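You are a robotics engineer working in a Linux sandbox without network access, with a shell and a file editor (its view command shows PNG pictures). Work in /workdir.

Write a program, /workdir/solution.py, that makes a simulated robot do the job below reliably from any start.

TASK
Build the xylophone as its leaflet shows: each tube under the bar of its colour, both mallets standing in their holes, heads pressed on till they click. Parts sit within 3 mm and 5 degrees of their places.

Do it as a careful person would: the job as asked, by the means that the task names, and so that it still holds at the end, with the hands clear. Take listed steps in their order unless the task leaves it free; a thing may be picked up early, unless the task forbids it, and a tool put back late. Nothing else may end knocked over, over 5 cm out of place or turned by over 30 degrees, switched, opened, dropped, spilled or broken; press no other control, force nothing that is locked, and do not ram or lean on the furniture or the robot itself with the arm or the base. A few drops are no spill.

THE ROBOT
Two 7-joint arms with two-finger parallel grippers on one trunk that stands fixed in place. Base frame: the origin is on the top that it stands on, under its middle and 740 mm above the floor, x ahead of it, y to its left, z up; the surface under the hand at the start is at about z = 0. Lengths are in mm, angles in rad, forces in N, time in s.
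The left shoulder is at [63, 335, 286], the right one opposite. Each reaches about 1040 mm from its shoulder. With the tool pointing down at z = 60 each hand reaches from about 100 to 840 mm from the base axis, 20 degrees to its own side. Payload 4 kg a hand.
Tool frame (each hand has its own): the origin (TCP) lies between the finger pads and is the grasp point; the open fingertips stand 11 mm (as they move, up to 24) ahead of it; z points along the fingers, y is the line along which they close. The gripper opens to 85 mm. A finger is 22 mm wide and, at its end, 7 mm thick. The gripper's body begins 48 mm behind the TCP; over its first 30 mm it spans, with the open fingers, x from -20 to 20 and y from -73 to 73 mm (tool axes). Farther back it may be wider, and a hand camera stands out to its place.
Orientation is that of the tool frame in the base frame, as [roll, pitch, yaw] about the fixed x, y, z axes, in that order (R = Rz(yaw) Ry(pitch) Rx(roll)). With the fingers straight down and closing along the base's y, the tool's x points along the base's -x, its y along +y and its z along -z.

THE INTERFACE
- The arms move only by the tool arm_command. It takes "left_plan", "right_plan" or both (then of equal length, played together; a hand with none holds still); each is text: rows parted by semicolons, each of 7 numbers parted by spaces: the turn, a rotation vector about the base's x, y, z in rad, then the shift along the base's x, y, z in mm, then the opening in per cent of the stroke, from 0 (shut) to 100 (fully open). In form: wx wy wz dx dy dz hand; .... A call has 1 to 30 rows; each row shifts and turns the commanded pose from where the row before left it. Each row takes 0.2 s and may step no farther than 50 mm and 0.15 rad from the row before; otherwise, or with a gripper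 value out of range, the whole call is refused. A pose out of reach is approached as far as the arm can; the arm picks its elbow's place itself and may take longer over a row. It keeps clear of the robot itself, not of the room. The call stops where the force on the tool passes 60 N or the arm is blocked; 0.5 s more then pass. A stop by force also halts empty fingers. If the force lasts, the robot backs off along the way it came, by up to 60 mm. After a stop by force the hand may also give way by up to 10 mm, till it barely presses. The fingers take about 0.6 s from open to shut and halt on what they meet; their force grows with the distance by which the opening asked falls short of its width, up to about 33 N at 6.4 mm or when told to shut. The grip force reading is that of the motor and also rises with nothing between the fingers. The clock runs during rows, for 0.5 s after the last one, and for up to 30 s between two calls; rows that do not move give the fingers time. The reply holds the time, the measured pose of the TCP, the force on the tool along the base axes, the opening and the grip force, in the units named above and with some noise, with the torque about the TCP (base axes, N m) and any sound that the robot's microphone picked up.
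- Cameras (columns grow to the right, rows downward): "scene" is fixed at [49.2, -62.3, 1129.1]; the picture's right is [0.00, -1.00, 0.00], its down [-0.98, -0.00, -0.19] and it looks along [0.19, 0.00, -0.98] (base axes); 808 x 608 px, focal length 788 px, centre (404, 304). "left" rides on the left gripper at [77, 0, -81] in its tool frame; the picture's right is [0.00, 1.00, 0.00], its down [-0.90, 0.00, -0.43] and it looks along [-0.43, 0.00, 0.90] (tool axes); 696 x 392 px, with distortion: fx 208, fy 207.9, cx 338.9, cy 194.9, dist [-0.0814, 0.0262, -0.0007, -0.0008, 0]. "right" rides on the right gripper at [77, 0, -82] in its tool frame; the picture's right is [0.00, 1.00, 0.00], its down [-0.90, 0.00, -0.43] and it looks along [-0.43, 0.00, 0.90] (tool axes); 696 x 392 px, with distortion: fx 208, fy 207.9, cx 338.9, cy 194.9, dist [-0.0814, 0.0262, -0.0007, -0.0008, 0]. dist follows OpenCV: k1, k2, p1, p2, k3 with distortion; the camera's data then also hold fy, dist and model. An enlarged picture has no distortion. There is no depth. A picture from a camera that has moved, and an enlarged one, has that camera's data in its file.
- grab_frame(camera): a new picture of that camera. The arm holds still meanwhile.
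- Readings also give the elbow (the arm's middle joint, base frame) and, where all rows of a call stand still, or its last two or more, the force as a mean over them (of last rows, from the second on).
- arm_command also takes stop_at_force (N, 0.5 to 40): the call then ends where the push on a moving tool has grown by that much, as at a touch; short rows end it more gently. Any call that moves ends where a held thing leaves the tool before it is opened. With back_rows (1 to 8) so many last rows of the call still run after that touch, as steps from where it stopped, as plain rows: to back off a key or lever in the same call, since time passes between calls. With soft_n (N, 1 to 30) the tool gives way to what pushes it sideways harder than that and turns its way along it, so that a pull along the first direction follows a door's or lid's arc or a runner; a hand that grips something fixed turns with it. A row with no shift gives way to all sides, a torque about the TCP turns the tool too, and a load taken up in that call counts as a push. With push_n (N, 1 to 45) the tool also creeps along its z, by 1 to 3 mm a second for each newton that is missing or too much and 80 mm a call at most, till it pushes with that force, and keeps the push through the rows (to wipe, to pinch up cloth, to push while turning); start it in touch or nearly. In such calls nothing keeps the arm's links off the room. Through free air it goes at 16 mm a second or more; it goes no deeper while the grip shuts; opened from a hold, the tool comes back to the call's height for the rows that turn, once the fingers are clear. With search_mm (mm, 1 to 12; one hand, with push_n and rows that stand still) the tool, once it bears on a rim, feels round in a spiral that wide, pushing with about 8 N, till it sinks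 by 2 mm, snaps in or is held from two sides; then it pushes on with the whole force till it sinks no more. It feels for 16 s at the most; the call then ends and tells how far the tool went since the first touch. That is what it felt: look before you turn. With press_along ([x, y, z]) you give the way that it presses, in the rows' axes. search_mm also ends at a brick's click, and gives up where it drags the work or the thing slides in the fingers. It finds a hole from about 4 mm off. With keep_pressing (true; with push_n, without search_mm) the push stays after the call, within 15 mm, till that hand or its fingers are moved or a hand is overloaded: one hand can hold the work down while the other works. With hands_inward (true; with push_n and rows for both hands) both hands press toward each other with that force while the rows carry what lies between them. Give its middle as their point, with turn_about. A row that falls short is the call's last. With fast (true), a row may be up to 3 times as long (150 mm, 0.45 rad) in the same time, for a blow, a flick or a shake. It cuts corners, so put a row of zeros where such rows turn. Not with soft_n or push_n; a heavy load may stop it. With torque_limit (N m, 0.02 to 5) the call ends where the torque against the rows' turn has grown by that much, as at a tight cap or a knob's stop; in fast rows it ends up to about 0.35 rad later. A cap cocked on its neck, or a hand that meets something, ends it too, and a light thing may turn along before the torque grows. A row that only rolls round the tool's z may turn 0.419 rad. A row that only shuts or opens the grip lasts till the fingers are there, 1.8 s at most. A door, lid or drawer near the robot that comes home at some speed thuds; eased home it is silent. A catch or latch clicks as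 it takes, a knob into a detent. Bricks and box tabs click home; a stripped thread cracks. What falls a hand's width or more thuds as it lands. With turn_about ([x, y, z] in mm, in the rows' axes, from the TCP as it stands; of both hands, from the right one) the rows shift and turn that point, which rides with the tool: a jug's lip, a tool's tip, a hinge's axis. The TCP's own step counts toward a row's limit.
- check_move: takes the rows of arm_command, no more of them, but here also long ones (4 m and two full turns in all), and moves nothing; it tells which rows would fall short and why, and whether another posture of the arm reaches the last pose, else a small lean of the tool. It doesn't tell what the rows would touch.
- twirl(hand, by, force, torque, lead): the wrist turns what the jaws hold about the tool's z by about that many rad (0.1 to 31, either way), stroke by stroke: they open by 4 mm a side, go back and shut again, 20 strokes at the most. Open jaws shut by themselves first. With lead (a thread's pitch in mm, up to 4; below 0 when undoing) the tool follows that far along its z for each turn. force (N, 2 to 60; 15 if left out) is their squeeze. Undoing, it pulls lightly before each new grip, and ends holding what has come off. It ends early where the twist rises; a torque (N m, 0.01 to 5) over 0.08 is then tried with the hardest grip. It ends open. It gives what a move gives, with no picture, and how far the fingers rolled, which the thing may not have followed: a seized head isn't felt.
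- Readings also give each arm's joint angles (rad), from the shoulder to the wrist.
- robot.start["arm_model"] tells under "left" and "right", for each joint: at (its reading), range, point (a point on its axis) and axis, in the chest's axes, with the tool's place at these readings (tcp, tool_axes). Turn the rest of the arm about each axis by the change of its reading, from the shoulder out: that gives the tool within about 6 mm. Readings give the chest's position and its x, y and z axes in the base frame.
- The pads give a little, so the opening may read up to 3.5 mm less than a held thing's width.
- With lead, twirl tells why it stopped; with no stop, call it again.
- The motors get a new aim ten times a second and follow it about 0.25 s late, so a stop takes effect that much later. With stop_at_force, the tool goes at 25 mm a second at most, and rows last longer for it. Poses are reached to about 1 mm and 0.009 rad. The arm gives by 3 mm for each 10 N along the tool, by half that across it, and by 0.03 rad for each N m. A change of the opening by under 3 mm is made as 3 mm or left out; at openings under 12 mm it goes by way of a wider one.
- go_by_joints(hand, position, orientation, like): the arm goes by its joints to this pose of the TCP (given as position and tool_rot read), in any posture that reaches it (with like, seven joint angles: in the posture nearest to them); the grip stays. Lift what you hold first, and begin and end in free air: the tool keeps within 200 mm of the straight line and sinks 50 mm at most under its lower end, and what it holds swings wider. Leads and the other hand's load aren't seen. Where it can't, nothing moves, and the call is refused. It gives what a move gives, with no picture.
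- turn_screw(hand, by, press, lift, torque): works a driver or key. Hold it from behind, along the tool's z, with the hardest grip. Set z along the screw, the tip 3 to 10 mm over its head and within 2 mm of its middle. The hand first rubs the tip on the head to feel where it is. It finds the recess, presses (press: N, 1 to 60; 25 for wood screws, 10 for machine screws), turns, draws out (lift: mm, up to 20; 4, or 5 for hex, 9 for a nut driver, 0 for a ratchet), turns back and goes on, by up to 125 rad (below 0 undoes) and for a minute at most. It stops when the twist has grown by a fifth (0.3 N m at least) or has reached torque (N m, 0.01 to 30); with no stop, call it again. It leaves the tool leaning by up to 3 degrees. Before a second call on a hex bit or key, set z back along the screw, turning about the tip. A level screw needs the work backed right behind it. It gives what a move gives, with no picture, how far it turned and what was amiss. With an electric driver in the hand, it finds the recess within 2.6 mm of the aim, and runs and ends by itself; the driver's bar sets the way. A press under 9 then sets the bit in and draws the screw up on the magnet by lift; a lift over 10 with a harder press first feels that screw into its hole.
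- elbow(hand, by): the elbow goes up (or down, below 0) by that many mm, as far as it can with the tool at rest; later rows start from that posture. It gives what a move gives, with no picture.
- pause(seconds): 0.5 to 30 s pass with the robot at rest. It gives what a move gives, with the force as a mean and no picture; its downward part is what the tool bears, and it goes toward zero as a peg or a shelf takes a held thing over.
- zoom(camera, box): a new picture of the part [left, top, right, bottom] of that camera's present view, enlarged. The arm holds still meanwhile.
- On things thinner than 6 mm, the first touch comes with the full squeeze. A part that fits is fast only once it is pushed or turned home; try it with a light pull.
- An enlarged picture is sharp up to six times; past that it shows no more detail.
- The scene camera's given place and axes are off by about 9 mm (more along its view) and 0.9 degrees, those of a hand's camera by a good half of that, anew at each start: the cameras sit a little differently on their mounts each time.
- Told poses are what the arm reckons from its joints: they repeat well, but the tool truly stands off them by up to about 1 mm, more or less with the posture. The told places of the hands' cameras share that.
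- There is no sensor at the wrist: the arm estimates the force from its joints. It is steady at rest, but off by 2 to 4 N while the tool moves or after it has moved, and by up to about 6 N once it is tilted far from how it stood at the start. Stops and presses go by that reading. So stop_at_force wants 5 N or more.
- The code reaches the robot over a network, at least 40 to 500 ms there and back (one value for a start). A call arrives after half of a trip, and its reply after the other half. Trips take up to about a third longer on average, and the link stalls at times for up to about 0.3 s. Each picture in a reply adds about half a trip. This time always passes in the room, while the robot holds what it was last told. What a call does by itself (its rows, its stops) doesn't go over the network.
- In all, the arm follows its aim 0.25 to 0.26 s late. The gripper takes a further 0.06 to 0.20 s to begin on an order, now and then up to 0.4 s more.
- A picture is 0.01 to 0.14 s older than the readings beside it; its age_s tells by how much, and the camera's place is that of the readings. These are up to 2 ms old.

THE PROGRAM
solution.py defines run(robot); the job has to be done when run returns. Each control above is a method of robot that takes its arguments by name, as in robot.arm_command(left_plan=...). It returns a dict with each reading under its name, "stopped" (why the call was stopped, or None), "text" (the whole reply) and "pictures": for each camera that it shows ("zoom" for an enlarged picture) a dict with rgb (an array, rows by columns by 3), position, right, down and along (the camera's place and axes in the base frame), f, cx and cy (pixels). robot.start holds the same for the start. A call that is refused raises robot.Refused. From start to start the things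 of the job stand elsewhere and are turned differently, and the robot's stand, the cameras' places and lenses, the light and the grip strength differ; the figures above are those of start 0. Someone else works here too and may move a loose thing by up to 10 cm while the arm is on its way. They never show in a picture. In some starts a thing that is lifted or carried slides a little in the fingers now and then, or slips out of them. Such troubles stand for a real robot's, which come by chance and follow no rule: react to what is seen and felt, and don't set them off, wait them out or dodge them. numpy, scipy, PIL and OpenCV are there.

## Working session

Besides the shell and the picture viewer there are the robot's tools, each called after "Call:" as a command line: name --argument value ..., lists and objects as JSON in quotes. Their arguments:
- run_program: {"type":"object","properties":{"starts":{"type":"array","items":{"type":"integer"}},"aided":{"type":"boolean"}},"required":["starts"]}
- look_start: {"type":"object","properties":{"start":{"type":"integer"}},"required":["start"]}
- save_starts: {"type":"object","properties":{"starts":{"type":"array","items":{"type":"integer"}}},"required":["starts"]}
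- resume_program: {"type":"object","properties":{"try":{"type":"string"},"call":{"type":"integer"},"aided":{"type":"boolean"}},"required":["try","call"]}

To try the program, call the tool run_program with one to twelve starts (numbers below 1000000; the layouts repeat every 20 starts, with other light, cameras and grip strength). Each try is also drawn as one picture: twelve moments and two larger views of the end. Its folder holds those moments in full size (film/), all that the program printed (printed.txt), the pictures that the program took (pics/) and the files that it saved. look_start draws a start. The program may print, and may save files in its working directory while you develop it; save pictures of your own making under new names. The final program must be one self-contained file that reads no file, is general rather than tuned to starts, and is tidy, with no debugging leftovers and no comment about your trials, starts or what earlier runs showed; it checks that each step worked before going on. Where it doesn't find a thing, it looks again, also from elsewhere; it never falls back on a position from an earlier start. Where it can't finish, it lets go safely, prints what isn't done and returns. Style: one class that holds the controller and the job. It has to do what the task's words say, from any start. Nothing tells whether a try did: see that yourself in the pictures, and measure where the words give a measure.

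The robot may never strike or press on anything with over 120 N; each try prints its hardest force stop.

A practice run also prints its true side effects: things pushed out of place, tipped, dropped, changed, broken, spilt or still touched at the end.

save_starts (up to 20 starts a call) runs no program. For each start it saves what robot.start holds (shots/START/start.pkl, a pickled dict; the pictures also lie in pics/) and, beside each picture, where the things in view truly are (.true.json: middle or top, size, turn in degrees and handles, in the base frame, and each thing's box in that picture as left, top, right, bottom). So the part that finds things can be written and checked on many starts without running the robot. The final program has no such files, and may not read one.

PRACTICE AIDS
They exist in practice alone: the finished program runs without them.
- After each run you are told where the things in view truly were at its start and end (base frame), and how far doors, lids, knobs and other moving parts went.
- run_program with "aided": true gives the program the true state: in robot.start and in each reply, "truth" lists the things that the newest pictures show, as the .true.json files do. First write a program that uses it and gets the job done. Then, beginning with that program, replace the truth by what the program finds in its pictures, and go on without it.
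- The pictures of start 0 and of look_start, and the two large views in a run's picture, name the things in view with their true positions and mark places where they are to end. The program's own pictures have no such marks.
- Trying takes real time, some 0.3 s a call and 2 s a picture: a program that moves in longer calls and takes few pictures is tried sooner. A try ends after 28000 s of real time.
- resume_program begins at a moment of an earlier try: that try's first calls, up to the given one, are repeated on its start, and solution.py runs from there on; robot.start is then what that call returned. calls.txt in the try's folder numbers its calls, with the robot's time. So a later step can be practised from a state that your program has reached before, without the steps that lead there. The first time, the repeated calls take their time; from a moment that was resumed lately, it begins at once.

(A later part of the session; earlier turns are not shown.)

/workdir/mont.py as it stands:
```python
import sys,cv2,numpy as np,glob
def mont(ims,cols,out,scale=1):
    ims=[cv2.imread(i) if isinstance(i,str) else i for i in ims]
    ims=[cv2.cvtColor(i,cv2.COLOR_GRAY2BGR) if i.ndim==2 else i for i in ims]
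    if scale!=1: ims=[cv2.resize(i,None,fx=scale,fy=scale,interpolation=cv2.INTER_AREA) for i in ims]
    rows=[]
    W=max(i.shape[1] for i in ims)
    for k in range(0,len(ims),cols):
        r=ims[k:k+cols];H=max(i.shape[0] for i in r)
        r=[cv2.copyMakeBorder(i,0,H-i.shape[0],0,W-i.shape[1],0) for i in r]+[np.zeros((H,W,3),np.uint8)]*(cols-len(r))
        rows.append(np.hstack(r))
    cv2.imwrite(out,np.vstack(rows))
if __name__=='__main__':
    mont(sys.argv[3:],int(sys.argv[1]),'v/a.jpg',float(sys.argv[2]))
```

```bash
cd /workdir && sed -n 1,345p src/f_job.py
```

```text
# ---------------------------------------------------------------- the job

SURE = 0.72          # agreement from which a thing counts as seen
MARGINS = (2, 5, 9)  # room round other things for which grips are checked
OVERVIEW = 120.0     # height over a grip from which its surroundings are looked at
GUARD = 8.0          # force at which a careful move ends
SETBACKS = 8         # how often the work on one part may go wrong
ELSEWHERE = (-70, 110, 0)
PRESSES = (12, 17, 22, 27, 32, 38)
PECKS = ((0, 0), (0, 0), (0, 1.5), (0, -1.5), (2, 0), (-2, 0), (4, 0), (-4, 0))


class XylophoneBuilder:
    """Drives the two arms, keeps what is known of the table, and builds the xylophone."""

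    def __init__(self, robot):
        self.robot, self.state = robot, dict(robot.start)
        self.arms = {hand: read_arm(robot.start, hand) for hand in HANDS}
        self.lenses = {hand: read_lens(robot.start["pictures"][hand], self.tool(hand))
                       for hand in HANDS}
        self.aims = {hand: self.tool(hand) for hand in HANDS}
        self.openings = dict.fromkeys(HANDS, STROKE)
        self.hand = HANDS[0]
        self.steps = kit()
        self.parts = [part for step in self.steps for part in step]
        self.frame = self.leaflet = self.rest = self.held = self.part = None
        self.frame_moved = False
        self.places = []

    # ------------------------------------------------------------ moving

    def reading(self, name):
        return np.array(self.state[f"{self.hand}_{name}"])

    def tool(self, hand=None):
        hand = hand or self.hand
        turn = Rotation.from_euler("xyz", self.state[f"{hand}_tool_rot"]).as_rotvec()
        return pose(self.state[f"{hand}_position"], turn)

    def play(self, poses, stride=46.0, **options):
        """Lead the working hand through poses; False if something stopped it."""
        rows = plan_rows([self.aims[self.hand], *poses], self.openings[self.hand], stride)
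        for first in range(0, len(rows), 30):
            plan = {f"{self.hand}_plan": "; ".join(rows[first:first + 30])}
            self.state.update(self.robot.arm_command(**plan, **options))
            self.aims[self.hand] = self.tool()
            self.check_hold()
            if self.state["stopped"]:
                return False
        lag = difference(poses[-1], self.tool())
        if "push_n" not in options:
            self.aims[self.hand] = nudged(poses[-1], lag * (0.3 if np.linalg.norm(lag[3:]) < 6 else 1))
        return np.linalg.norm(lag[3:]) < (2.5 if options else 6) and np.linalg.norm(lag[:3]) < 0.05

    def check_hold(self):
        if self.held and not -4 < self.reading("finger_gap") - self.held.part.model.width < 5:
            part, self.held = self.held.part, None
            part.pose, part.last_seen = None, self.reading("position") * (1, 1, 0)
            raise RuntimeError(f"the {part.model.name} slipped out")

    def move(self, *poses, stride=46.0):
        """Go through poses in free air."""
        arrived = self.play([*poses, poses[-1]], stride)
        if not arrived and (self.state["stopped"] or not self.play(poses[-1:] * 2, stride)):
            raise RuntimeError(f"the {self.hand} hand did not get there")

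    def feel(self, *poses, stride=5.0, force=GUARD):
        """Go slowly through poses; False if the hand touched something on the way."""
        return self.play(poses, stride, stop_at_force=force)

    def settle(self, target, tolerance=0.7):
        """Go to a nearby pose and correct until the held part's feet are in place."""
        feet = apply(inverse(self.held.grip), self.held.part.model.feet)
        for _ in range(4):
            self.move(target, stride=20)
            if np.linalg.norm(apply(target - self.tool(), feet)[:, :2], axis=1).max() < tolerance:
                return

    def set_opening(self, gap):
        self.openings[self.hand] = gap
        self.play([self.aims[self.hand]])

    def go_by_joints(self, target):
        angles = posture(self.arms[self.hand], target)
        self.state.update(self.robot.go_by_joints(
            hand=self.hand, position=target[:3, 3].tolist(),
            orientation=Rotation.from_matrix(target[:3, :3]).as_euler("xyz").tolist(),
            like=None if angles is None else angles.tolist()))
        self.aims[self.hand] = target
        self.check_hold()

    def travel(self, target):
        """Go to a far pose, over everything that stands on the way."""
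        arm = self.arms[self.hand]
        angles = posture(arm, target)
        if angles is None:
            raise RuntimeError(f"out of the {self.hand} hand's reach")
        wrist_turn = (self.reading("joint angles")[6] - angles[6]) * arm.axes[0, 2]
        way = sweep(arm.points[1], self.tool(), target, wrist_turn)
        body = hand_points(round(max(float(self.reading("finger_gap")), self.openings[self.hand])))
        if self.held:
            solids = placed_solids(self.held.part.model, inverse(self.held.grip))
            body = np.vstack([body, skin(solids, 12)])
        heights = np.maximum(self.heights(MARGINS[-1], wall=False), 90)
        way = [pose((min(0, self.wall() - apply(tool, body)[:, 0].max()), 0, 0)) @ tool for tool in way]
        lifts = [max(0, 25 - headroom(heights, apply(tool, body))) for tool in way]
        way = [raised(tool, lift) for tool, lift in zip(way, maximum_filter1d(lifts, 3))]
        plan = "; ".join(plan_rows([self.tool(), *way, target], STROKE, stride=1e3, turn=3))
        if f"{self.hand} hand would fall short" in self.robot.check_move(**{f"{self.hand}_plan": plan}):
            top = max(tool[2, 3] for tool in way) + 60
            self.move(raised(self.tool(), top - self.tool()[2, 3]))
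            self.go_by_joints(raised(target, top - target[2, 3]))
            way = []
        self.move(*way, target)

    def parking(self):
        side = np.sign(self.arms[self.hand].points[1, 1])
        return downward((150, side * 650, 400), side * 1.3)

    def use(self, hand):
        """Make a hand the working one, with the other out of its way."""
        if hand != self.hand:
            self.travel(self.parking())
            self.hand = hand

    # ------------------------------------------------------------ what stands where

    def wall(self):
        if self.leaflet is None:
            return 1000.0
        return apply(self.leaflet, LEAFLET.solids[0].points)[:, 0].max() + 10

    def heights(self, margin=0, without=None, loose=True, wall=True):
        """The height map of all that is known, but for one part and the one in the hand."""
        solids = [lathe((40, 0), (40, 345), count=12)]
        solids += [lathe((56, 0), (56, 345), count=16) + arm.points[0] * (1, 1, 0)
                   for arm in self.arms.values()]
        if wall:
            solids.append(block((self.wall(), 1050), (-1200, 1000), (0, 1000)))
        if self.leaflet is not None:
            solids += [apply(self.leaflet, step) for step in LEAFLET_STEPS]
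        for model, placed in ((FRAME, self.frame), (REST, self.rest)):
            if placed is not None and (loose or model is FRAME):
                solids += placed_solids(model, placed)
        for part in self.parts:
            carried = self.held and part is self.held.part
            if part.pose is not None and part is not without and not carried and (loose or part.seated):
                solids += placed_solids(part.model, part.pose)
        return height_map(solids, margin)

    def seat(self, part):
        return self.frame @ part.seat

    def shift_frame(self, frame):
        for part in self.parts:
            if part.seated:
                part.pose = frame @ inverse(self.frame) @ part.pose
        self.frame = frame

    # ------------------------------------------------------------ looking

    def photo(self, points):
        """An enlarged picture of the working hand's camera that shows these points."""
        lens = self.lenses[self.hand]
        reply = self.robot.zoom(camera=self.hand, box=zoom_box(lens, self.tool(), points))
        return make_view(reply["pictures"]["zoom"], lens, float(self.reading("finger_gap")))

    def survey(self, shift=(0, 0, 0)):
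        """Pictures of the whole table, from both hands."""
        views = []
        for hand in sorted(HANDS, key=lambda hand: hand != self.hand):
            self.use(hand)
            self.set_opening(STROKE)
            outer, inner = (380, 60) if hand == "left" else (-620, -280)
            for x, y, pitch in ((330, outer, -12), (400, outer, 15), (400, inner, 15), (330, inner, -12)):
                self.travel(downward(np.add((x, y, 390), shift), 0, pitch * DEG))
                views.append(self.photo(apply(self.tool(), block((-140, 260), (-380, 380), (400,)))))
        return views

    def find_frame(self, views):
        """Find the frame by its rings; False if no picture shows it."""
        best, known = (0.6, None), self.frame
        for view in views:
            tried = []
            for guess in frame_guesses(view):
                if any(np.abs(guess - other).max() < 12 and guess[:2, 0] @ other[:2, 0] > 0.99
                       for other in tried):
                    continue
                tried.append(guess)
                self.shift_frame(guess)
                heights = self.heights(loose=False, wall=False)
                frame = fit([view], FRAME, guess, (0.01, 0.01, 0.1, 15, 15, 8), 10, heights)
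                score, share = agreement(view, FRAME, frame, heights)
                if share > 0.25:
                    best = max(best, (score, frame), key=lambda found: found[0])
        if best[1] is not None or known is not None:
            self.shift_frame(known if best[1] is None else levelled(best[1]))
        else:
            self.frame = None
        return best[1] is not None

    def find_leaflet(self, views):
        heights = height_map(placed_solids(FRAME, self.frame))
        foot = pose(self.frame[:3, 3])
        views = [view for view in views if contour(view, LEAFLET, foot @ pose((140, 0, 0))).share > 0.15]
        found = [fit(views, LEAFLET, foot @ pose((x, y, 0)), (1e-4, 1e-4, 0.1, 50, 50, 0.1), 40, heights)
                 for x in (110, 150, 190) for y in (-60, 0, 60)]
        self.leaflet = max(found, key=lambda leaflet: sum(
            np.prod(agreement(view, LEAFLET, leaflet, heights)) for view in views))

    def find_parts(self, views):
        """Take up the places of all the loose parts that the pictures show, and list those."""
        heights = self.heights(loose=False, wall=False)
        waiting = [part for part in self.parts if not part.seated]
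        models = {part.model.name: part.model for part in waiting}.values()
        found = [(score, share, model, placed) for model in models for view in views
                 for score, share, placed in sightings(view, model, heights)
                 if share > (0.85 if model.kind == "stick" else 0.55)]
        seen = []
        for score, _, model, placed in sorted(found, key=lambda item: -item[0] * min(item[1], 0.9)):
            def distance(part):
                if part.pose is None:
                    return 150
                return np.linalg.norm((middle_of(part.model, part.pose) - middle_of(model, placed))[:2])

            twins = [part for part in waiting if part.model is model]
            if not twins or any(distance(part) < 20 for part in seen):
                continue
            part = min(twins, key=distance)
            if score > (SURE if part.pose is None else SURE - 0.1 if distance(part) < 12 else SURE + 0.1):
                part.pose, part.last_seen = placed, middle_of(model, placed)
                waiting = [other for other in waiting if other is not part]
                seen.append(part)
        self.find_rest()
        return seen

    def find_rest(self):
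        """The rest lies under the two sticks as long as they lie side by side."""
        sticks = [part.pose for part in self.steps[2] if part.pose is not None and not part.seated]
        if len(sticks) == 2 and sticks[0][:3, 2] @ sticks[1][:3, 2] > 0.99:
            first, second = (apply(stick, (0, 0, STICK_LENGTH / 2)) for stick in sticks)
            x, y, _ = sticks[0][:3, 2] + sticks[1][:3, 2]
            if abs(np.linalg.norm(first - second) - 48) < 6:
                self.rest = pose((first + second) / 2 * (1, 1, 0), np.arctan2(y, x) * UP)

    def lookouts(self, point, distance, yaws):
        """For each yaw that allows it, a tool pose from which the camera looks down at a point."""
        arm, lens = self.arms[self.hand], self.lenses[self.hand]
        maps = [self.heights(25)]
        x, y, _ = point - arm.points[1]
        for yaw in np.arctan2(y, x) + np.array(yaws):
            options = []
            for lean, side in [(0, 0), *product((0.35, 0.7), np.arange(0, 360, 45) * DEG)]:
                tool = pose(point, lean * np.array([np.cos(side), np.sin(side), 0])) @ downward((0, 0, 0), yaw)
                tool = tool @ pose(-lens.mount[:3, 3] - distance * unit(np.array([-0.15, 0, 1])))
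                options.append(Record(tool=tool, cost=lean + crowding(maps, tool, [STROKE])))
            best = cheapest(arm, options, 0)
            if best:
                yield best.tool

    def calibrate(self):
        """Find how the working hand's camera sits on its mount, from three views of the frame."""
        lens, views, frames = self.lenses[self.hand], [], []
        top = apply(self.frame, block((-75, 75), (-145, 145), (PLATE_TOP,)))
        for tool in list(self.lookouts(top.mean(axis=0), 260, (-1.3, 0.1, 1.5))):
            self.travel(tool)
            view = self.photo(top)
            frame = self.frame
            for reach in (16, 4):
                frame = fit([view], FRAME, frame, (0.04, 0.04, 0.04, 12, 12, 12), reach)
            if agreement(view, FRAME, frame)[0] > SURE:
                views.append(view)
                frames.append(frame)
        if len(views) > 1:
            lens.correction, error = mount_correction(views, frames)
            lens.sure = error < 1.5
            views[-1].camera = views[-1].told @ lens.correction
            self.follow_frame(views[-1], reach=16)

    def past_load(self, view):
        """The view without what the part in the hand hides."""
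        if not self.held:
            return view
        return masked(view, placed_solids(self.held.part.model, view.tool @ inverse(self.held.grip)))

    def follow_frame(self, view, reach=4):
        """Bring the frame's place up to date; False if the picture does not bear it out."""
        view, heights = self.past_load(view), self.heights(wall=False)
        frame = fit([view], FRAME, self.frame, (1e-4, 1e-4, 0.002 * reach, reach, reach, 0.1), reach, heights)
        if agreement(view, FRAME, frame, heights)[0] < 0.5:
            return False
        self.shift_frame(frame)
        return True

    def look_around(self):
        """The first look: the frame, the leaflet, the cameras' mounts and the parts."""
        views = self.survey()
        for lens in self.lenses.values():
            lens.cast = colour_cast([view for view in views if view.lens is lens])
        if not self.find_frame(views) and not self.find_frame(self.survey(ELSEWHERE)):
            raise RuntimeError("the frame is not in sight")
        self.find_leaflet(views)
        for hand in sorted(HANDS, key=lambda hand: hand != self.hand):
            self.use(hand)
            self.calibrate()
        for view in views:
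            view.camera = view.told @ view.lens.correction
        self.find_leaflet(views)
        self.places = [(part.model, part.pose) for part in self.find_parts(views)]

    def searches(self, point):
        """Ever wider looks: round a point, over the whole table, and over it from elsewhere."""
        if point is not None:
            for tool in self.lookouts(point, 330, (0, 1.5, -1.5)):
                self.travel(tool)
                yield [self.past_load(self.photo(circle(220, point)))]
        for shift in () if self.held else ((0, 0, 0), ELSEWHERE):
            yield self.survey(shift)

    def look_for_frame(self):
        for views in self.searches(apply(self.frame, (0, 0, PLATE_TOP))):
            if self.find_frame(views):
                self.frame_moved = False
                return
        raise RuntimeError("the frame is not in sight")

    def look_for(self, part):
        self.set_opening(STROKE)
        for views in self.searches(part.last_seen):
            self.find_parts(views)
            if part.pose is not None or any(self.sits(part, view) for view in views):
                return
        raise RuntimeError(f"the {part.model.name} is not in sight")

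    def sits(self, part, view):
        """Whether a picture shows a part in its seat; it then counts as seated."""
        seat, heights = self.seat(part), self.heights(without=part, wall=False)
        placed = fit([view], part.model, seat, (0.02, 0.02, 0.005, 0.4, 0.4, 4), 4, heights,
                     pose(apply(seat, (0, 0, part.depth / 2))))
        score, share = agreement(view, part.model, placed, heights)
        if score > 0.55 and share > 0.3 and not part.base:
            part.pose, part.seated = placed, abs(placed[2, 3] - seat[2, 3]) < 3
        return part.seated
```

```bash
cd /workdir && sed -n 346,700p src/f_job.py; cat harness.py; cat ed.py sm.sh lg.sh rv.py
```

```text
    # ------------------------------------------------------------ planning

    def due(self):
        """The parts of the leaflet's first unfinished step that are not yet seated."""
        waiting = ([part for part in step if not part.seated] for step in self.steps)
        return next(filter(None, waiting), [])

    def spare_places(self, part):
        """Poses in which a part can be set aside, where parts were at first."""
        heights, places = self.heights(12, without=part), []
        for model, placed in self.places:
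            middle = middle_of(model, placed) * (1, 1, 0)
            if part.model.kind in ("tube", "head"):
                x, y, _ = np.abs(apply(inverse(self.frame), middle))
                if x > 170 or y > 200:
                    places.append(pose(middle))
            elif model.kind == part.model.kind and np.ptp(model.solids[0].points) >= np.ptp(
                    part.model.solids[0].points):
                places.append(placed)
        body = skin([piece.points for piece in part.model.solids], 8)
        floor = 21 if part.model.kind == "stick" else 0
        return [placed for placed in places if height_under(heights, apply(placed, body)).max() <= floor]

    def ways_to_take(self, part, grip, maps):
        options = []
        for spin in spins(part.model):
            tool = part.pose @ spin @ grip.pose
            if tool[2, 2] < -0.45 and abs(tool[2, 1]) < 0.14:
                width = part.model.width
                cost, gap = min((crowding(maps, tool, [width + extra, width]) + price, width + extra)
                                for extra, price in ((20, 0), (12, 0.3), (7, 0.9)))
                cost += sum(3.0 for other in part.failures
                            if np.linalg.norm(difference(tool, other)[:3]) < 0.3)
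                options.append(Record(tool=tool, gap=gap, cost=cost))
        return options

    def ways_to_leave(self, part, grip, maps, goals):
        options = []
        width = part.model.width
        for goal, spin in product(goals, spins(part.model)[::1 if len(goals) == 1 else 3]):
            tool = goal @ spin @ grip
            drops = part.model.drops if goal[2, 3] > 20 or len(goals) == 1 else (0,)
            cost, drop = min((crowding(maps, raised(tool, drop), [width + 6, width]) + 0.12 * drop, drop)
                             for drop in drops)
            options.append(Record(tool=tool, goal=goal, spin=spin, drop=drop, cost=cost))
        return options

    def plan_for(self, part, goals):
        """The cheapest hand and grip that both take a part and bring it to a goal, or None."""
        maps = [self.heights(margin, without=part) for margin in MARGINS]
        best = None
        for grip in grips(part.model):
            if best and grip.cost >= best.cost:
                break
            takes = self.ways_to_take(part, grip, maps)
            if all(np.isinf(option.cost) for option in takes):
                continue
            leaves = self.ways_to_leave(part, grip.pose, maps, goals)
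            for hand in HANDS:
                take = self.lenses[hand].sure and cheapest(self.arms[hand], takes, OVERVIEW)
                leave = take and cheapest(self.arms[hand], leaves, part.depth + 60)
                if leave:
                    cost = grip.cost + take.cost + leave.cost + 1.0 * (hand != self.hand)
                    if not best or cost < best.cost:
                        best = Record(hand=hand, take=take, leave=leave, cost=cost)
        return best

    def plan(self, part):
        """How to seat a part if it is due, or else how to set it aside; None if neither goes."""
        due = any(part is other for other in self.due())
        plan = due and self.plan_for(part, [self.seat(part)])
        if plan:
            return Record(**vars(plan), aside=False)
        places = [placed for placed in self.spare_places(part) if np.abs(placed - part.pose).max() > 0.5
                  and np.linalg.norm(placed[:3, 3] - part.pose[:3, 3]) > 8]
        plan = places and self.plan_for(part, places)
        return Record(**vars(plan), aside=True) if plan else None

    def neighbours(self, point, reach):
        """The loose parts round a point, the nearest first."""
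        def distance(part):
            return np.linalg.norm((middle_of(part.model, part.pose) - point)[:2])

        loose = [part for part in self.parts if part.pose is not None and not part.seated]
        return sorted((part for part in loose if distance(part) < reach), key=distance)

    def trapped_by(self, part):
        """A loose part that would be hard to take from under this one, once it is seated."""
        if part.model.kind != "bar":
            return None
        for other in self.neighbours(self.seat(part)[:3, 3], 220):
            if other is not part:
                now = self.ease(other)
                placed, part.pose = part.pose, self.seat(part)
                later = self.ease(other)
                part.pose = placed
                if later > max(now + 1, 2.5) and self.plan(other):
                    return other
        return None

    def ease(self, part):
        """The cost of the best grip on a part, wherever it is to go."""
        maps = [self.heights(margin, without=part) for margin in MARGINS]
        best = np.inf
        for grip in grips(part.model):
            if grip.cost < best:
                takes = self.ways_to_take(part, grip, maps)
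                for arm in self.arms.values():
                    take = takes and cheapest(arm, takes, OVERVIEW)
                    best = min(best, grip.cost + take.cost) if take else best
        return best

    def choose(self, waiting):
        """The part to handle next: one that is due, or one that is in the way."""
        waiting = sorted(waiting, key=lambda part: part.setbacks)
        for part in waiting:
            if self.plan(part):
                return self.trapped_by(part) or part
        for part in waiting:
            for other in self.neighbours(middle_of(part.model, part.pose), 170)[1:]:
                if self.plan(other):
                    return other
        raise RuntimeError(f"there is no grip on the {waiting[0].model.name}")

    # ------------------------------------------------------------ taking

    def confirm(self, part, view=None):
        """Measure a resting part's place anew."""
        view = view or self.photo(np.vstack(placed_solids(part.model, part.pose)))
        heights = self.heights(without=part, loose=False, wall=False)
        placed = fit([view], part.model, part.pose, (1e-4, 1e-4, 0.03, 3, 3, 0.05), 4, heights,
                     pose(middle_of(part.model, part.pose)))
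        if agreement(view, part.model, placed, heights)[0] < 0.55:
            part.pose = None
            raise RuntimeError(f"the {part.model.name} is not where it was")
        part.pose = placed

    def hover(self, part):
        """Go over a part and look at it and its surroundings, until the plan for it holds."""
        looked_from = None
        for _ in range(4):
            plan = self.plan(part)
            if not plan:
                break
            above = raised(plan.take.tool, OVERVIEW)
            if looked_from is not None and plan.hand == self.hand:
                if (np.abs(difference(looked_from, above)) < [0.3] * 3 + [20] * 3).all():
                    return plan
            self.use(plan.hand)
            self.openings[self.hand] = STROKE
            self.travel(above)
            looked_from, view = above, self.photo(circle(120, middle_of(part.model, part.pose)))
            if not any(part is seen for seen in self.find_parts([view])):
                self.confirm(part, view)
        raise RuntimeError(f"there is no grip on the {part.model.name}")

    def take(self, part):
        """Pick a part up, with looks at it from close by and just before the fingers shut."""
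        plan = self.hover(part)
        grip = inverse(part.pose) @ plan.take.tool
        self.openings[self.hand] = plan.take.gap
        self.move(raised(plan.take.tool, OVERVIEW), raised(plan.take.tool, 30), stride=30)
        try:
            self.confirm(part)
            tool = part.pose @ grip
            if not self.feel(raised(tool, 20), tool):
                part.failures.append(tool)
                raise RuntimeError(f"the fingers touched something beside the {part.model.name}")
            self.confirm(part)
            self.set_opening(0)
            self.held = Record(part=part, grip=centred(part.model, inverse(part.pose) @ self.tool()))
            self.check_hold()
        except RuntimeError:
            self.let_go(plan.take.gap)
            raise
        self.move(raised(self.tool(), 40), stride=15)
        return plan

    def let_go(self, gap):
        """Open the fingers and draw the hand up."""
        self.held = None
        self.set_opening(gap)
        self.move(raised(self.tool(), 25), stride=10)
        self.move(raised(self.tool(), 70), stride=30)

    def measure_grip(self, view):
        """Find how the part sits between the fingers, in case it has slid."""
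        model = self.held.part.model
        axes = view.tool @ pose((0, 0, finger_tip(model.width) - 6))
        guess = view.tool @ inverse(self.held.grip)
        firm = fit([view], model, guess, (0.01, 1e-4, 0.01, 0.02, 0.7, 0.02), 2, axes=axes)
        slid = fit([view], model, guess, (0.01, 0.06, 0.01, 2, 0.7, 2), 8, axes=axes)
        scores = [agreement(view, model, placed)[0] for placed in (firm, slid)]
        if max(scores) < 0.35:
            raise RuntimeError(f"the {model.name} is not seen between the fingers")
        has_slid = scores[1] > scores[0] + (0.08 if model.kind in ("tube", "head") else -0.02)
        self.held.grip = inverse(slid if has_slid else firm) @ view.tool

    # ------------------------------------------------------------ seating

    def carry(self, part, goals, height):
        """Bring the held part over the best of its goals."""
        maps = [self.heights(margin) for margin in MARGINS]
        leave = cheapest(self.arms[self.hand], self.ways_to_leave(part, self.held.grip, maps, goals), height)
        if not leave:
            raise RuntimeError(f"there is no room to set the {part.model.name} down")
        self.travel(raised(leave.tool, height))
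        return leave

    def aim(self, part, spin):
        """Look at the held part and its seat: the tool's poses at the seat's mouth and in the seat."""
        placed = self.tool() @ inverse(self.held.grip)
        view = self.photo(np.vstack([placed_solids(part.model, placed)[0], circle(15, placed[:3, 3]),
                                     circle(35, self.seat(part)[:3, 3] + part.depth * UP)]))
        self.measure_grip(view)
        if not self.follow_frame(view):
            self.frame_moved = True
            raise RuntimeError("the frame is not where it was")
        home = self.seat(part) @ spin @ self.held.grip
        lean = self.follow_stick(part.base, view) if part.base else np.zeros(3)
        return pose(lean + part.depth * UP) @ home, home

    def follow_stick(self, stick, view):
        """How far the tip of a standing stick leans out of the upright."""
        heights, upright = self.heights(without=stick, wall=False), self.seat(stick)
        stick.pose = fit([self.past_load(view)], stick.model, stick.pose, (0.02, 0.02, 1e-4, 0.3, 0.3, 0.1),
                         4, heights, pose(apply(upright, (0, 0, HOLE_DEPTH / 2))))
        return apply(stick.pose, (0, 0, STICK_LENGTH)) - apply(upright, (0, 0, STICK_LENGTH))

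    def enter(self, part, mouth, drop):
        """Lower the held part from over its seat's mouth; False if it does not go in."""
        def depth():
            return mouth[2, 3] - self.tool()[2, 3]

        self.settle(raised(mouth, 4))
        self.feel(raised(mouth, -7), stride=2)
        if depth() < part.model.entry or part.base:
            return depth() > part.model.entry
        way = part.depth - drop - 0.5
        self.feel(raised(self.aims[self.hand], depth() - way), force=1.5 * GUARD)
        return depth() > 0.6 * way

    def press(self, home):
        """Push the held head down its stick, harder each time until it clicks, and stand it upright."""
        def upright(depth):
            return raised(home, self.tool()[2, 3] - home[2, 3] - depth)

        self.settle(upright(0))
        for force in PRESSES:
            self.feel(upright(24), stride=2, force=force)
            if "snap" in self.state["text"]:
                self.settle(upright(-0.5))
                return True
        return False

    def insert(self, part):
        """Carry the held part to its seat, lower it in, let go and check that it sits."""
        leave = self.carry(part, [self.seat(part)], part.depth + 55)
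        mouth, home = self.aim(part, leave.spin)
        for along, aside in PECKS:
            self.move(raised(mouth, 30 if part.base else 18), stride=20)
            mouth, home = self.aim(part, leave.spin)
            across = unit(mouth[:3, 1] * (1, 1, 0))
            if self.enter(part, pose(along * np.cross(across, UP) + aside * across) @ mouth, leave.drop):
                break
            self.move(raised(self.tool(), mouth[2, 3] + 8 - self.tool()[2, 3]), stride=10)
        else:
            raise RuntimeError(f"the {part.model.name} does not go in")
        part.seated = bool(part.base) and self.press(home)
        part.pose, part.last_seen = self.seat(part), self.seat(part)[:3, 3]
        self.let_go(part.model.width + 6)
        view = self.photo(np.vstack([circle(70, middle_of(part.model, part.pose)),
                                     *placed_solids(part.model, part.pose)]))
        self.follow_frame(view)
        if part.seated:
            self.follow_stick(part.base, view)
            return
        part.pose = None
        if not self.sits(part, view):
            raise RuntimeError(f"the {part.model.name} does not sit")

    def set_aside(self, part, places):
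        """Set the held part down on the table."""
        leave = self.carry(part, places, 45)
        self.feel(raised(leave.tool, 20), raised(leave.tool, -3))
        part.pose, part.last_seen = leave.goal, middle_of(part.model, leave.goal)
        self.let_go(part.model.width + 12)

    # ------------------------------------------------------------ the whole

    def unfold(self):
        """Bring both arms from their starting postures to the sides."""
        for self.hand in HANDS:
            x, y, _ = self.reading("position")
            self.move(pose((min(x, 420), y, 410) - self.reading("position")) @ self.tool())
        for self.hand in HANDS:
            self.go_by_joints(self.parking())
        self.hand = HANDS[0]

    def advance(self, waiting):
        """Do the next thing that the job needs."""
        if self.frame_moved:
            self.look_for_frame()
            if self.held:
                self.insert(self.held.part)
        elif self.held:
            self.set_aside(self.held.part, self.spare_places(self.held.part))
        elif any(part.pose is None for part in waiting):
            self.part = next(part for part in waiting if part.pose is None)
            self.look_for(self.part)
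        else:
            self.part = waiting[0]
            self.part = self.choose(waiting)
            plan = self.take(self.part)
            if plan.aside:
                self.part.setbacks += 1
                self.set_aside(self.part, [plan.leave.goal])
            else:
                self.insert(self.part)

    def build(self):
        troubles = (RuntimeError, self.robot.Refused)
        self.unfold()
        self.look_around()
        while self.due() and all(part.setbacks < SETBACKS for part in self.parts):
            try:
                self.advance(self.due())
            except troubles as trouble:
                print(trouble)
                self.part.setbacks += 1
        self.travel(self.parking())
        print("Not done:" if self.due() else "Done.", *(part.model.name for part in self.parts if not part.seated))


def run(robot):
    XylophoneBuilder(robot).build()


# ======== development harness
import pickle as _pk, time as _time, traceback as _tb, functools as _ft
np.set_printoptions(precision=3,suppress=True,linewidth=200)
_LOG=open('log.txt','w'); _VIEWS=[]; _SNAPS=[]; _FITS=[]; _J=[None]; _depth=[0]
def _log(*a): print('%6.1f'%_J[0].state['clock'],' '*_depth[0],*a,file=_LOG,flush=True)
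def _fmt(a):
    if isinstance(a,Record) and hasattr(a,'model'): return a.model.name
    if isinstance(a,Record) and hasattr(a,'image'): return 'view%d'%a.index
    if isinstance(a,Record): return '{'+' '.join('%s=%s'%(k,_fmt(v)) for k,v in vars(a).items() if k!='spin')+'}'
    if isinstance(a,np.ndarray) and a.shape==(4,4):
        t,s=tilt_and_spin(a) if a[2,2]<-.05 else (a[:3,2],0); return '<%.1f %.1f %.1f|%d %d>'%(*a[:3,3],s/DEG,np.linalg.norm(t)/DEG)
    if isinstance(a,np.ndarray): return str(a) if a.size<10 else 'arr'
    if isinstance(a,(list,tuple)): return '['+','.join(map(_fmt,a[:14]))+']'
    if isinstance(a,float): return '%.2f'%a
    return str(a)
def _trace(name):
    f=getattr(XylophoneBuilder,name,None)
    if f is None: return
    def g(self,*a,**k):
        _log('>',name,*map(_fmt,a));_depth[0]+=1
        if name in('choose','insert','look_for','set_aside'): _SNAPS.append(_pk.dumps({k:v for k,v in vars(self).items() if k not in('robot','state')}|{'clock':self.state['clock'],'state':{k:v for k,v in self.state.items() if k not in('pictures','truth')},'arg':a}))
        try: r=f(self,*a,**k)
        except Exception as e: _log('!!',name,repr(e)[:200]);raise
        finally: _depth[0]-=1
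        if r is not None: _log('<',name,_fmt(r))
        return r
    setattr(XylophoneBuilder,name,g)
for _n in 'take insert choose travel go_by_joints calibrate sits find_parts find_frame survey enter set_aside press look_for look_for_frame let_go plan inspect'.split(): _trace(_n)
_make_view=make_view
def make_view(picture,lens,gap):
    v=_make_view(picture,lens,gap);v.index=len(_VIEWS)
    _VIEWS.append(dict(jpg=cv2.imencode('.jpg',picture['rgb'][...,::-1],[1,97])[1],pic={k:x for k,x in picture.items() if k!='rgb'},lens=lens,gap=gap,hand=_J[0].hand,clock=_J[0].state['clock']));return v
_fit=fit
def fit(views,model,guess,spread,reach,heights=None,axes=None):
    r=_fit(views,model,guess,spread,reach,heights,axes)
    who=_tb.extract_stack(limit=2)[0].name
    if who not in('sightings','find_frame','find_leaflet','<listcomp>') and views:
        v=views[-1];e=contour(v,model,r,heights);_FITS.append((v.index,who,model.kind,getattr(model,'colour',''),guess,r,e.pixels))
        p=middle_of(model,r) if model.kind!='frame' else r[:3,3];d=difference(guess,r)
        _log('fit',who,model.kind,'view%d'%v.index,'at',r[:3,3].round(1),'d',d[:3].round(3),d[3:].round(1),'agree %.2f %.2f'%agreement(v,model,r,heights))
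    return r
_mc=mount_correction
def mount_correction(*a):
    r=_mc(*a);_log('mount',difference(np.eye(4),r[0]),r[1]);return r
class _Robot:
    def __init__(s,r): s.r=r;s.start=r.start;s.Refused=r.Refused;s.n=0;s.truth={}
    def __getattr__(s,n):
        def call(**k):
            s.n+=1
            r=getattr(s.r,n)(**k);h=_J[0].hand
            for t in r.get('truth') or []:
                if isinstance(t,dict) and 'centre' in t and True:
                    key=(t['name'],tuple(t['centre']),t.get('tilt'))
                    if key not in s.truth and s.n>30 and n=='zoom': _log('   TRUE',t['name'],t['centre'],t.get('yaw'),t.get('tilt'))
                    if n=='zoom': s.truth[key]=1
            if h+'_position' in r and n!='zoom':
                x=[l for l in r['text'].split('\n') if l and not l.startswith(('left','right','chest','clock'))]
                _log('#%d'%s.n,n[:3],h[0],len(k.get(h+'_plan','').split(';')),{a:b for a,b in k.items() if not a.endswith('plan') and n=='arm_command'} or '',r[h+'_position'],'F',r[h+'_wrist_force'],'gap',r[h+'_finger_gap'],'q',*['%.1f'%a for a in r[h+'_joint angles']],' | '.join(x).replace("the force on the tool changed by as much as was asked; the commanded pose now lies on the row's line, as far along as the tool got",'')[:300])
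            if 'heard' in r.get('text','') and not s.truth.get('k'): s.truth['k']=1;_log('keys',{k:v for k,v in r.items() if not k.startswith(('left','right','truth','text','chest'))})
            if n=='check_move' and 'every row' not in r['text']: _log('check',r['text'][:400].replace('\n',' | '))
            return r
        return call
def run(robot):
    t0=_time.time();j=XylophoneBuilder(_Robot(robot));_J[0]=j
    try: j.build()
    except Exception: _tb.print_exc(file=_LOG);print('CRASH',_tb.format_exc()[-300:])
    _log('end',_time.time()-t0,_time.process_time(),len(_VIEWS))
    _pk.dump((_VIEWS,_FITS),open('views.pkl','wb'));_pk.dump(_SNAPS,open('snaps.pkl','wb'))
def sub(f,a,b):
    s=open(f).read();assert a in s,(f,a);open(f,'w').write(s.replace(a,b,1))
def between(f,a,b,new):
    s=open(f).read();i=s.index(a);j=s.index(b,i) if b else len(s);open(f,'w').write(s[:i]+new+s[j:])
G,M,C,H,S,P,J=['src/'+n+'.py' for n in 'a_geometry b_models c_vision d_map d_search e_paths f_job'.split()]
#!/bin/bash
# sm.sh batch : summary
for d in runs/$1_start*; do echo "== $d $(tail -1 $d/log.txt | cut -c1-60)"; grep -h "!!" $d/log.txt | awk '{t=$1; $1="";$2="";$3=""; if($0!=p) print "  ",t,$0; p=$0}' | cut -c1-150 | head -${2:-12}
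awk '/> insert/{printf "%s%s:",substr($4,1,1),substr($5,1,1)} /> enter/{split($8,a,"|"); z=a[1]; f=1} f&&/stop_at_force/{s=$0; sub(/.*0} \[/,"",s); split(s,b,"[],[]"); if($0~/stopped/) printf "%.1f! ", b[3]-z; else printf ". "; f=0} /> press/{p=1} p&&/heard: snap/{s=$0; sub(/.*force.: /,"",s); sub(/}.*/,"",s); printf "snap%s ",s; p=0} END{print ""}' $d/log.txt; done
#!/bin/bash
# lg.sh run_dir pattern lines
awk -v p="$2" '$0~p{f=1} f' runs/*$1/log.txt | grep -v "> feel\|< feel\|> settle\|> find_parts\|> plan\|> take\|> install\|!! install\|!! take" | sed 's/  */ /g; s/, / /g' | cut -c1-${4:-200} | head -${3:-50}
from dev import *
import glob,types
def run_dir(n): return sorted(glob.glob('runs/*'+n))[-1]
def load(n): return pickle.load(open(run_dir(n)+'/views.pkl','rb'))
def view(V,i):
    v=V[i];r=make_view(dict(v['pic'],rgb=cv2.imdecode(v['jpg'],1)[...,::-1]),v['lens'],v['gap']);r.index=i;return r
def model_of(kind,colour):
    return FRAME if kind=='frame' else [p.model for s in kit() for p in s if p.model.kind==kind and p.model.colour==colour][0]
def snap(n,clock):
    S=[pickle.loads(s) for s in pickle.load(open(run_dir(n)+'/snaps.pkl','rb'))]
    s=min(S,key=lambda s:abs(s['clock']-clock));j=XylophoneBuilder.__new__(XylophoneBuilder);vars(j).update(s);return j
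```

```bash
cd /workdir && ./sm.sh 013 8; ./lg.sh 013_start139 "> insert mallet head" 40 220; cat vw.py; cat dev.py | head -60
```

```text
== runs/013_start122  670.8  end 793.9375040531158 74.352096021 126
   258.4    RuntimeError('the mallet head is not where it was')
   387.6    RuntimeError('the blue bar slipped out')
   534.9    RuntimeError('the frame is not where it was')
   663.7    RuntimeError('the frame is not in sight')
bt:. gt:. yt:. ot:. rt:. rb:. ob:. yb:. gb:. bb:. ms:. ms:-1.5! . mh:mh:mh:mh:mh:mh:mh:
== runs/013_start130  565.5  end 647.1056959629059 59.854455631 101
   331.1    RuntimeError('there is no room to set the yellow bar down')
bt:. gt:. yt:. ot:. rt:. rb:. ob:. yb:gb:. bb:. yb:. ms:. ms:. mh:. snap12 mh:. snap12 
== runs/013_start131  562.4  end 659.9404673576355 70.410220713 106
   176.6    RuntimeError('the yellow tube is not where it was')
   404.1    RuntimeError('the blue bar slipped out')
bt:. gt:. ot:. rt:. yt:. ob:. rb:. yb:. gb:. bb:. ms:. ms:. mh:. snap17 mh:. snap17 
== runs/013_start134  745.6  end 842.4506464004517 108.908390627 138
   370.2    RuntimeError('there is no grip on the red bar')
   412.3    RuntimeError('the fingers touched something beside the green bar')
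   456.0    RuntimeError('the red bar slipped out')
   529.6    RuntimeError('the left hand did not get there')
   549.6    RuntimeError('the mallet stick is not where it was')
   610.1    RuntimeError('the left hand did not get there')
bt:. gt:. yt:. ot:. rt:. ob:. yb:. bb:. gb:. rb:. ms:. ms:. mh:. snap12 mh:. snap12 
== runs/013_start135  761.0  end 866.871331691742 78.750652424 120
   627.8    RuntimeError('the frame is not where it was')
   644.1    RuntimeError('the frame is not in sight')
bt:. gt:. yt:. ot:. rt:. ob:. rb:. yb:-0.8! . gb:-0.5! . bb:-0.3! . ms:. ms:. mh:. snap17 mh:
== runs/013_start136  798.3  end 913.5044929981232 87.3811632 122
   351.9    RuntimeError('the orange bar slipped out')
   661.6    RuntimeError('the frame is not where it was')
   679.0    RuntimeError('the frame is not in sight')
bt:. gt:. yt:. ot:. rt:. rb:. ob:yb:. gb:. bb:. ob:. ms:. ms:. mh:. snap12 mh:
== runs/013_start139  660.7  end 798.5165531635284 75.020657981 125
   273.4    RuntimeError('the orange bar is not seen between the fingers')
   393.4    RuntimeError('the orange bar slipped out')
   544.2    RuntimeError('the frame is not where it was')
   558.3    RuntimeError('the frame is not in sight')
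bt:. gt:. yt:. ot:. rt:. rb:. ob:yb:. gb:. bb:. ob:. ms:. ms:. mh:. snap12 mh:
== runs/013_start147  687.1  end 750.0497107505798 59.654395333 98
bt:. gt:. yt:. ot:. rt:. rb:. ob:. yb:. gb:. bb:. ms:. ms:. mh:. snap17 mh:. snap12 
 506.5 > insert mallet head
 506.5 > travel <410.8 -123.6 289.1|120 0>
 506.5 #360 arm r 16 [410.5 -123.7 288.9] F [-0.5 -2.1 0.3] gap 24.9 q 0.1 0.3 -0.6 1.6 0.2 1.3 1.4 
 510.4 TRUE mallet head [411.0 -124.0 268.0] -111.0 0
 510.4 fit measure_grip head view97 at [ 410.8 -123.1 256.2] d [-0. 0. 0.] [0. 0. 0.] agree 0.47 0.52
 510.4 fit measure_grip head view97 at [ 410.7 -123. 257.2] d [0.002 0.001 0. ] [-0. 0.1 1. ] agree 0.52 0.46
 510.4 fit follow_frame frame view97 at [379. -8.9 0.2] d [ 0. 0. -0.001] [-0.3 -0.5 -0. ] agree 0.95 0.02
 510.4 fit follow_stick stick view97 at [ 410.5 -124. 31.1] d [-0.005 -0.004 0. ] [ 0.1 -0.1 -0. ] agree 0.82 0.66
 510.4 #362 arm r 3 [409.8 -124.0 264.1] F [0.6 -1.7 0.7] gap 24.9 q 0.1 0.3 -0.6 1.7 0.2 1.2 1.4 
 511.8 TRUE mallet head [410.0 -125.0 243.0] -111.0 0
 511.8 fit measure_grip head view98 at [ 409.9 -123.6 231.2] d [ 0. -0. -0.] [-0. -0. 0.] agree 0.47 0.50
 511.8 fit measure_grip head view98 at [ 409.9 -123.7 232.5] d [-0.035 -0.02 -0. ] [ 0. -0.1 1.3] agree 0.51 0.44
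 511.8 fit follow_frame frame view98 at [378.5 -8.9 0.2] d [ 0. -0. -0.] [-0.5 0. -0. ] agree 0.93 0.01
 511.8 fit follow_stick stick view98 at [ 409.9 -124. 31.1] d [0.003 0.003 0. ] [-0.1 0.1 -0. ] agree 0.84 0.65
 511.8 > enter mallet head <409.9 -124.0 234.1|120 0> 0
 511.8 #364 arm r 3 [409.4 -123.7 238.2] F [1.7 -1.1 -0.1] gap 24.9 q 0.1 0.4 -0.6 1.7 0.2 1.1 1.4 
 513.1 #365 arm r 6 {'stop_at_force': 8.0} [410.3 -123.5 229.0] F [0.7 -0.8 2.7] gap 24.9 q 0.1 0.4 -0.6 1.7 0.2 1.1 1.3 
 514.9 < enter True
 514.9 > press <409.9 -124.1 220.6|120 0>
 514.9 #366 arm r 2 [409.9 -124.0 229.0] F [0.9 -1.0 1.5] gap 24.9 q 0.1 0.4 -0.6 1.7 0.2 1.1 1.4 
 515.9 #367 arm r 13 {'stop_at_force': 12} [410.9 -123.8 220.2] F [1.0 -0.8 0.5] gap 24.9 q 0.1 0.4 -0.6 1.7 0.2 1.1 1.3 heard: snap | stopped in row 11 (right hand): 
 515.9 keys {'stopped': "stopped in row 11 (right hand): the force on the tool changed by as much as was asked; the commanded pose now lies on the row's line as far along as the tool got" 'clock': 518.7 'heard': 'snap' '
 518.7 #368 arm r 2 [409.0 -124.2 220.2] F [1.6 -0.5 -1.8] gap 24.9 q 0.1 0.4 -0.6 1.8 0.2 1.1 1.3 
 519.8 #369 arm r 2 [409.0 -124.2 220.2] F [1.6 -0.6 -1.8] gap 24.9 q 0.1 0.4 -0.6 1.8 0.2 1.1 1.3 
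 520.7 #370 arm r 2 [409.0 -124.2 220.2] F [1.6 -0.5 -1.8] gap 24.9 q 0.1 0.4 -0.6 1.8 0.2 1.1 1.3 
 521.7 #371 arm r 2 [410.0 -124.7 220.4] F [1.7 -0.4 -2.4] gap 24.9 q 0.1 0.4 -0.6 1.8 0.2 1.1 1.3 
 522.6 < press True
 522.6 > let_go 31.00
 522.6 #372 arm r 1 [409.9 -124.7 220.4] F [1.6 -0.5 -2.5] gap 30.8 q 0.1 0.4 -0.6 1.8 0.2 1.1 1.3 
 523.6 #373 arm r 4 [409.6 -124.9 245.9] F [0.7 -0.3 -1.7] gap 30.8 q 0.1 0.3 -0.6 1.7 0.2 1.1 1.4 
 524.9 #374 arm r 4 [409.7 -125.1 315.7] F [0.2 -1.1 -0.3] gap 30.8 q 0.1 0.3 -0.6 1.5 0.2 1.4 1.4 
 526.3 TRUE mallet stick [410.0 -125.0 116.0] 71.0 0
 526.3 TRUE mallet head [410.0 -125.0 199.0] -111.0 1
 526.3 fit follow_frame frame view99 at [378.3 -9.2 0.2] d [0. 0. 0.002] [-0.2 -0.3 -0. ] agree 0.90 0.06
 526.3 fit follow_stick stick view99 at [ 410. -124.2 31.1] d [0. 0. 0.] [0. 0. 0.] agree 0.00 0.00
 526.3 > choose [mallet head]
 526.3 < plan {hand=right take={tool=<272.1 -343.5 31.7|0 25> gap=45.00 cost=0.02} leave={tool=<351.5 -121.0 219.3|29 25> goal=<345.9 -124.1 187.6|0 57> drop=0 cost=0.50} cost=1.14 aside=False}
 526.3 < choose mallet head
 526.3 < plan {hand=right take={tool=<272.1 -343.5 31.7|0 25> gap=45.00 cost=0.02} leave={tool=<351.5 -121.0 219.3|29 25> goal=<345.9 -124.1 187.6|0 57> drop=0 cost=0.50} cost=1.14 aside=False}
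 526.3 > travel <272.1 -343.5 151.7|0 25>
"""python vw.py run_dir idx... : montage of logged views with fitted edges"""
import sys,pickle,cv2,numpy as np
from mont import mont
def load(d): return pickle.load(open(d+'/views.pkl','rb'))
if __name__=='__main__':
    import glob
    d=glob.glob('runs/*'+sys.argv[1])[-1] if not sys.argv[1].startswith('runs') else sys.argv[1]
    V,F=load(d);ims=[];args=sys.argv[2:];raw='raw' in args;big='big' in args
    for i in [int(a) for a in args if a.lstrip('-').isdigit()]:
        i%=len(V);im=cv2.imdecode(V[i]['jpg'],1)
        if big: im=cv2.resize(im,None,fx=2,fy=2,interpolation=cv2.INTER_CUBIC)
        s=2 if big else 1
        for k,f in enumerate([f for f in F if f[0]==i]):
            if raw: break
            for p in f[6]: cv2.circle(im,tuple(np.round(((p+.5)*s-.5)*16).astype(int)),12,[(0,255,0),(255,0,255),(0,255,255),(255,255,0)][k%4],-1,cv2.LINE_AA,4)
        cv2.putText(im,str(i),(5,20),0,.7,(0,0,255),2);ims.append(im)
    mont(ims,1 if big else 2,'v/a.jpg')
import pickle,sys,time
from lib import *
from mont import mont
np.set_printoptions(precision=3,suppress=True,linewidth=170)
def toolpose(s,h): return pose(s[h+'_position'],Rotation.from_euler('xyz',s[h+'_tool_rot']).as_rotvec())
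def campose(p): return pose_from_axes(p['position'],p['right'],p['down'],p['along'])
def bgr(view): return np.clip(view.image[...,::-1],0,255).astype(np.uint8).copy()
def draw(im,view,model,placed,col=(0,255,0),heights=None,s=1):
    e=contour(view,model,placed,heights)
    for p,n in zip(e.pixels,e.normals):
        q=(p+.5)*s-.5
        cv2.circle(im,tuple(np.round(q*16).astype(int)),10,col,-1,cv2.LINE_AA,4)
    return im
def big(view,s): return cv2.resize(bgr(view),None,fx=s,fy=s,interpolation=cv2.INTER_CUBIC)
```

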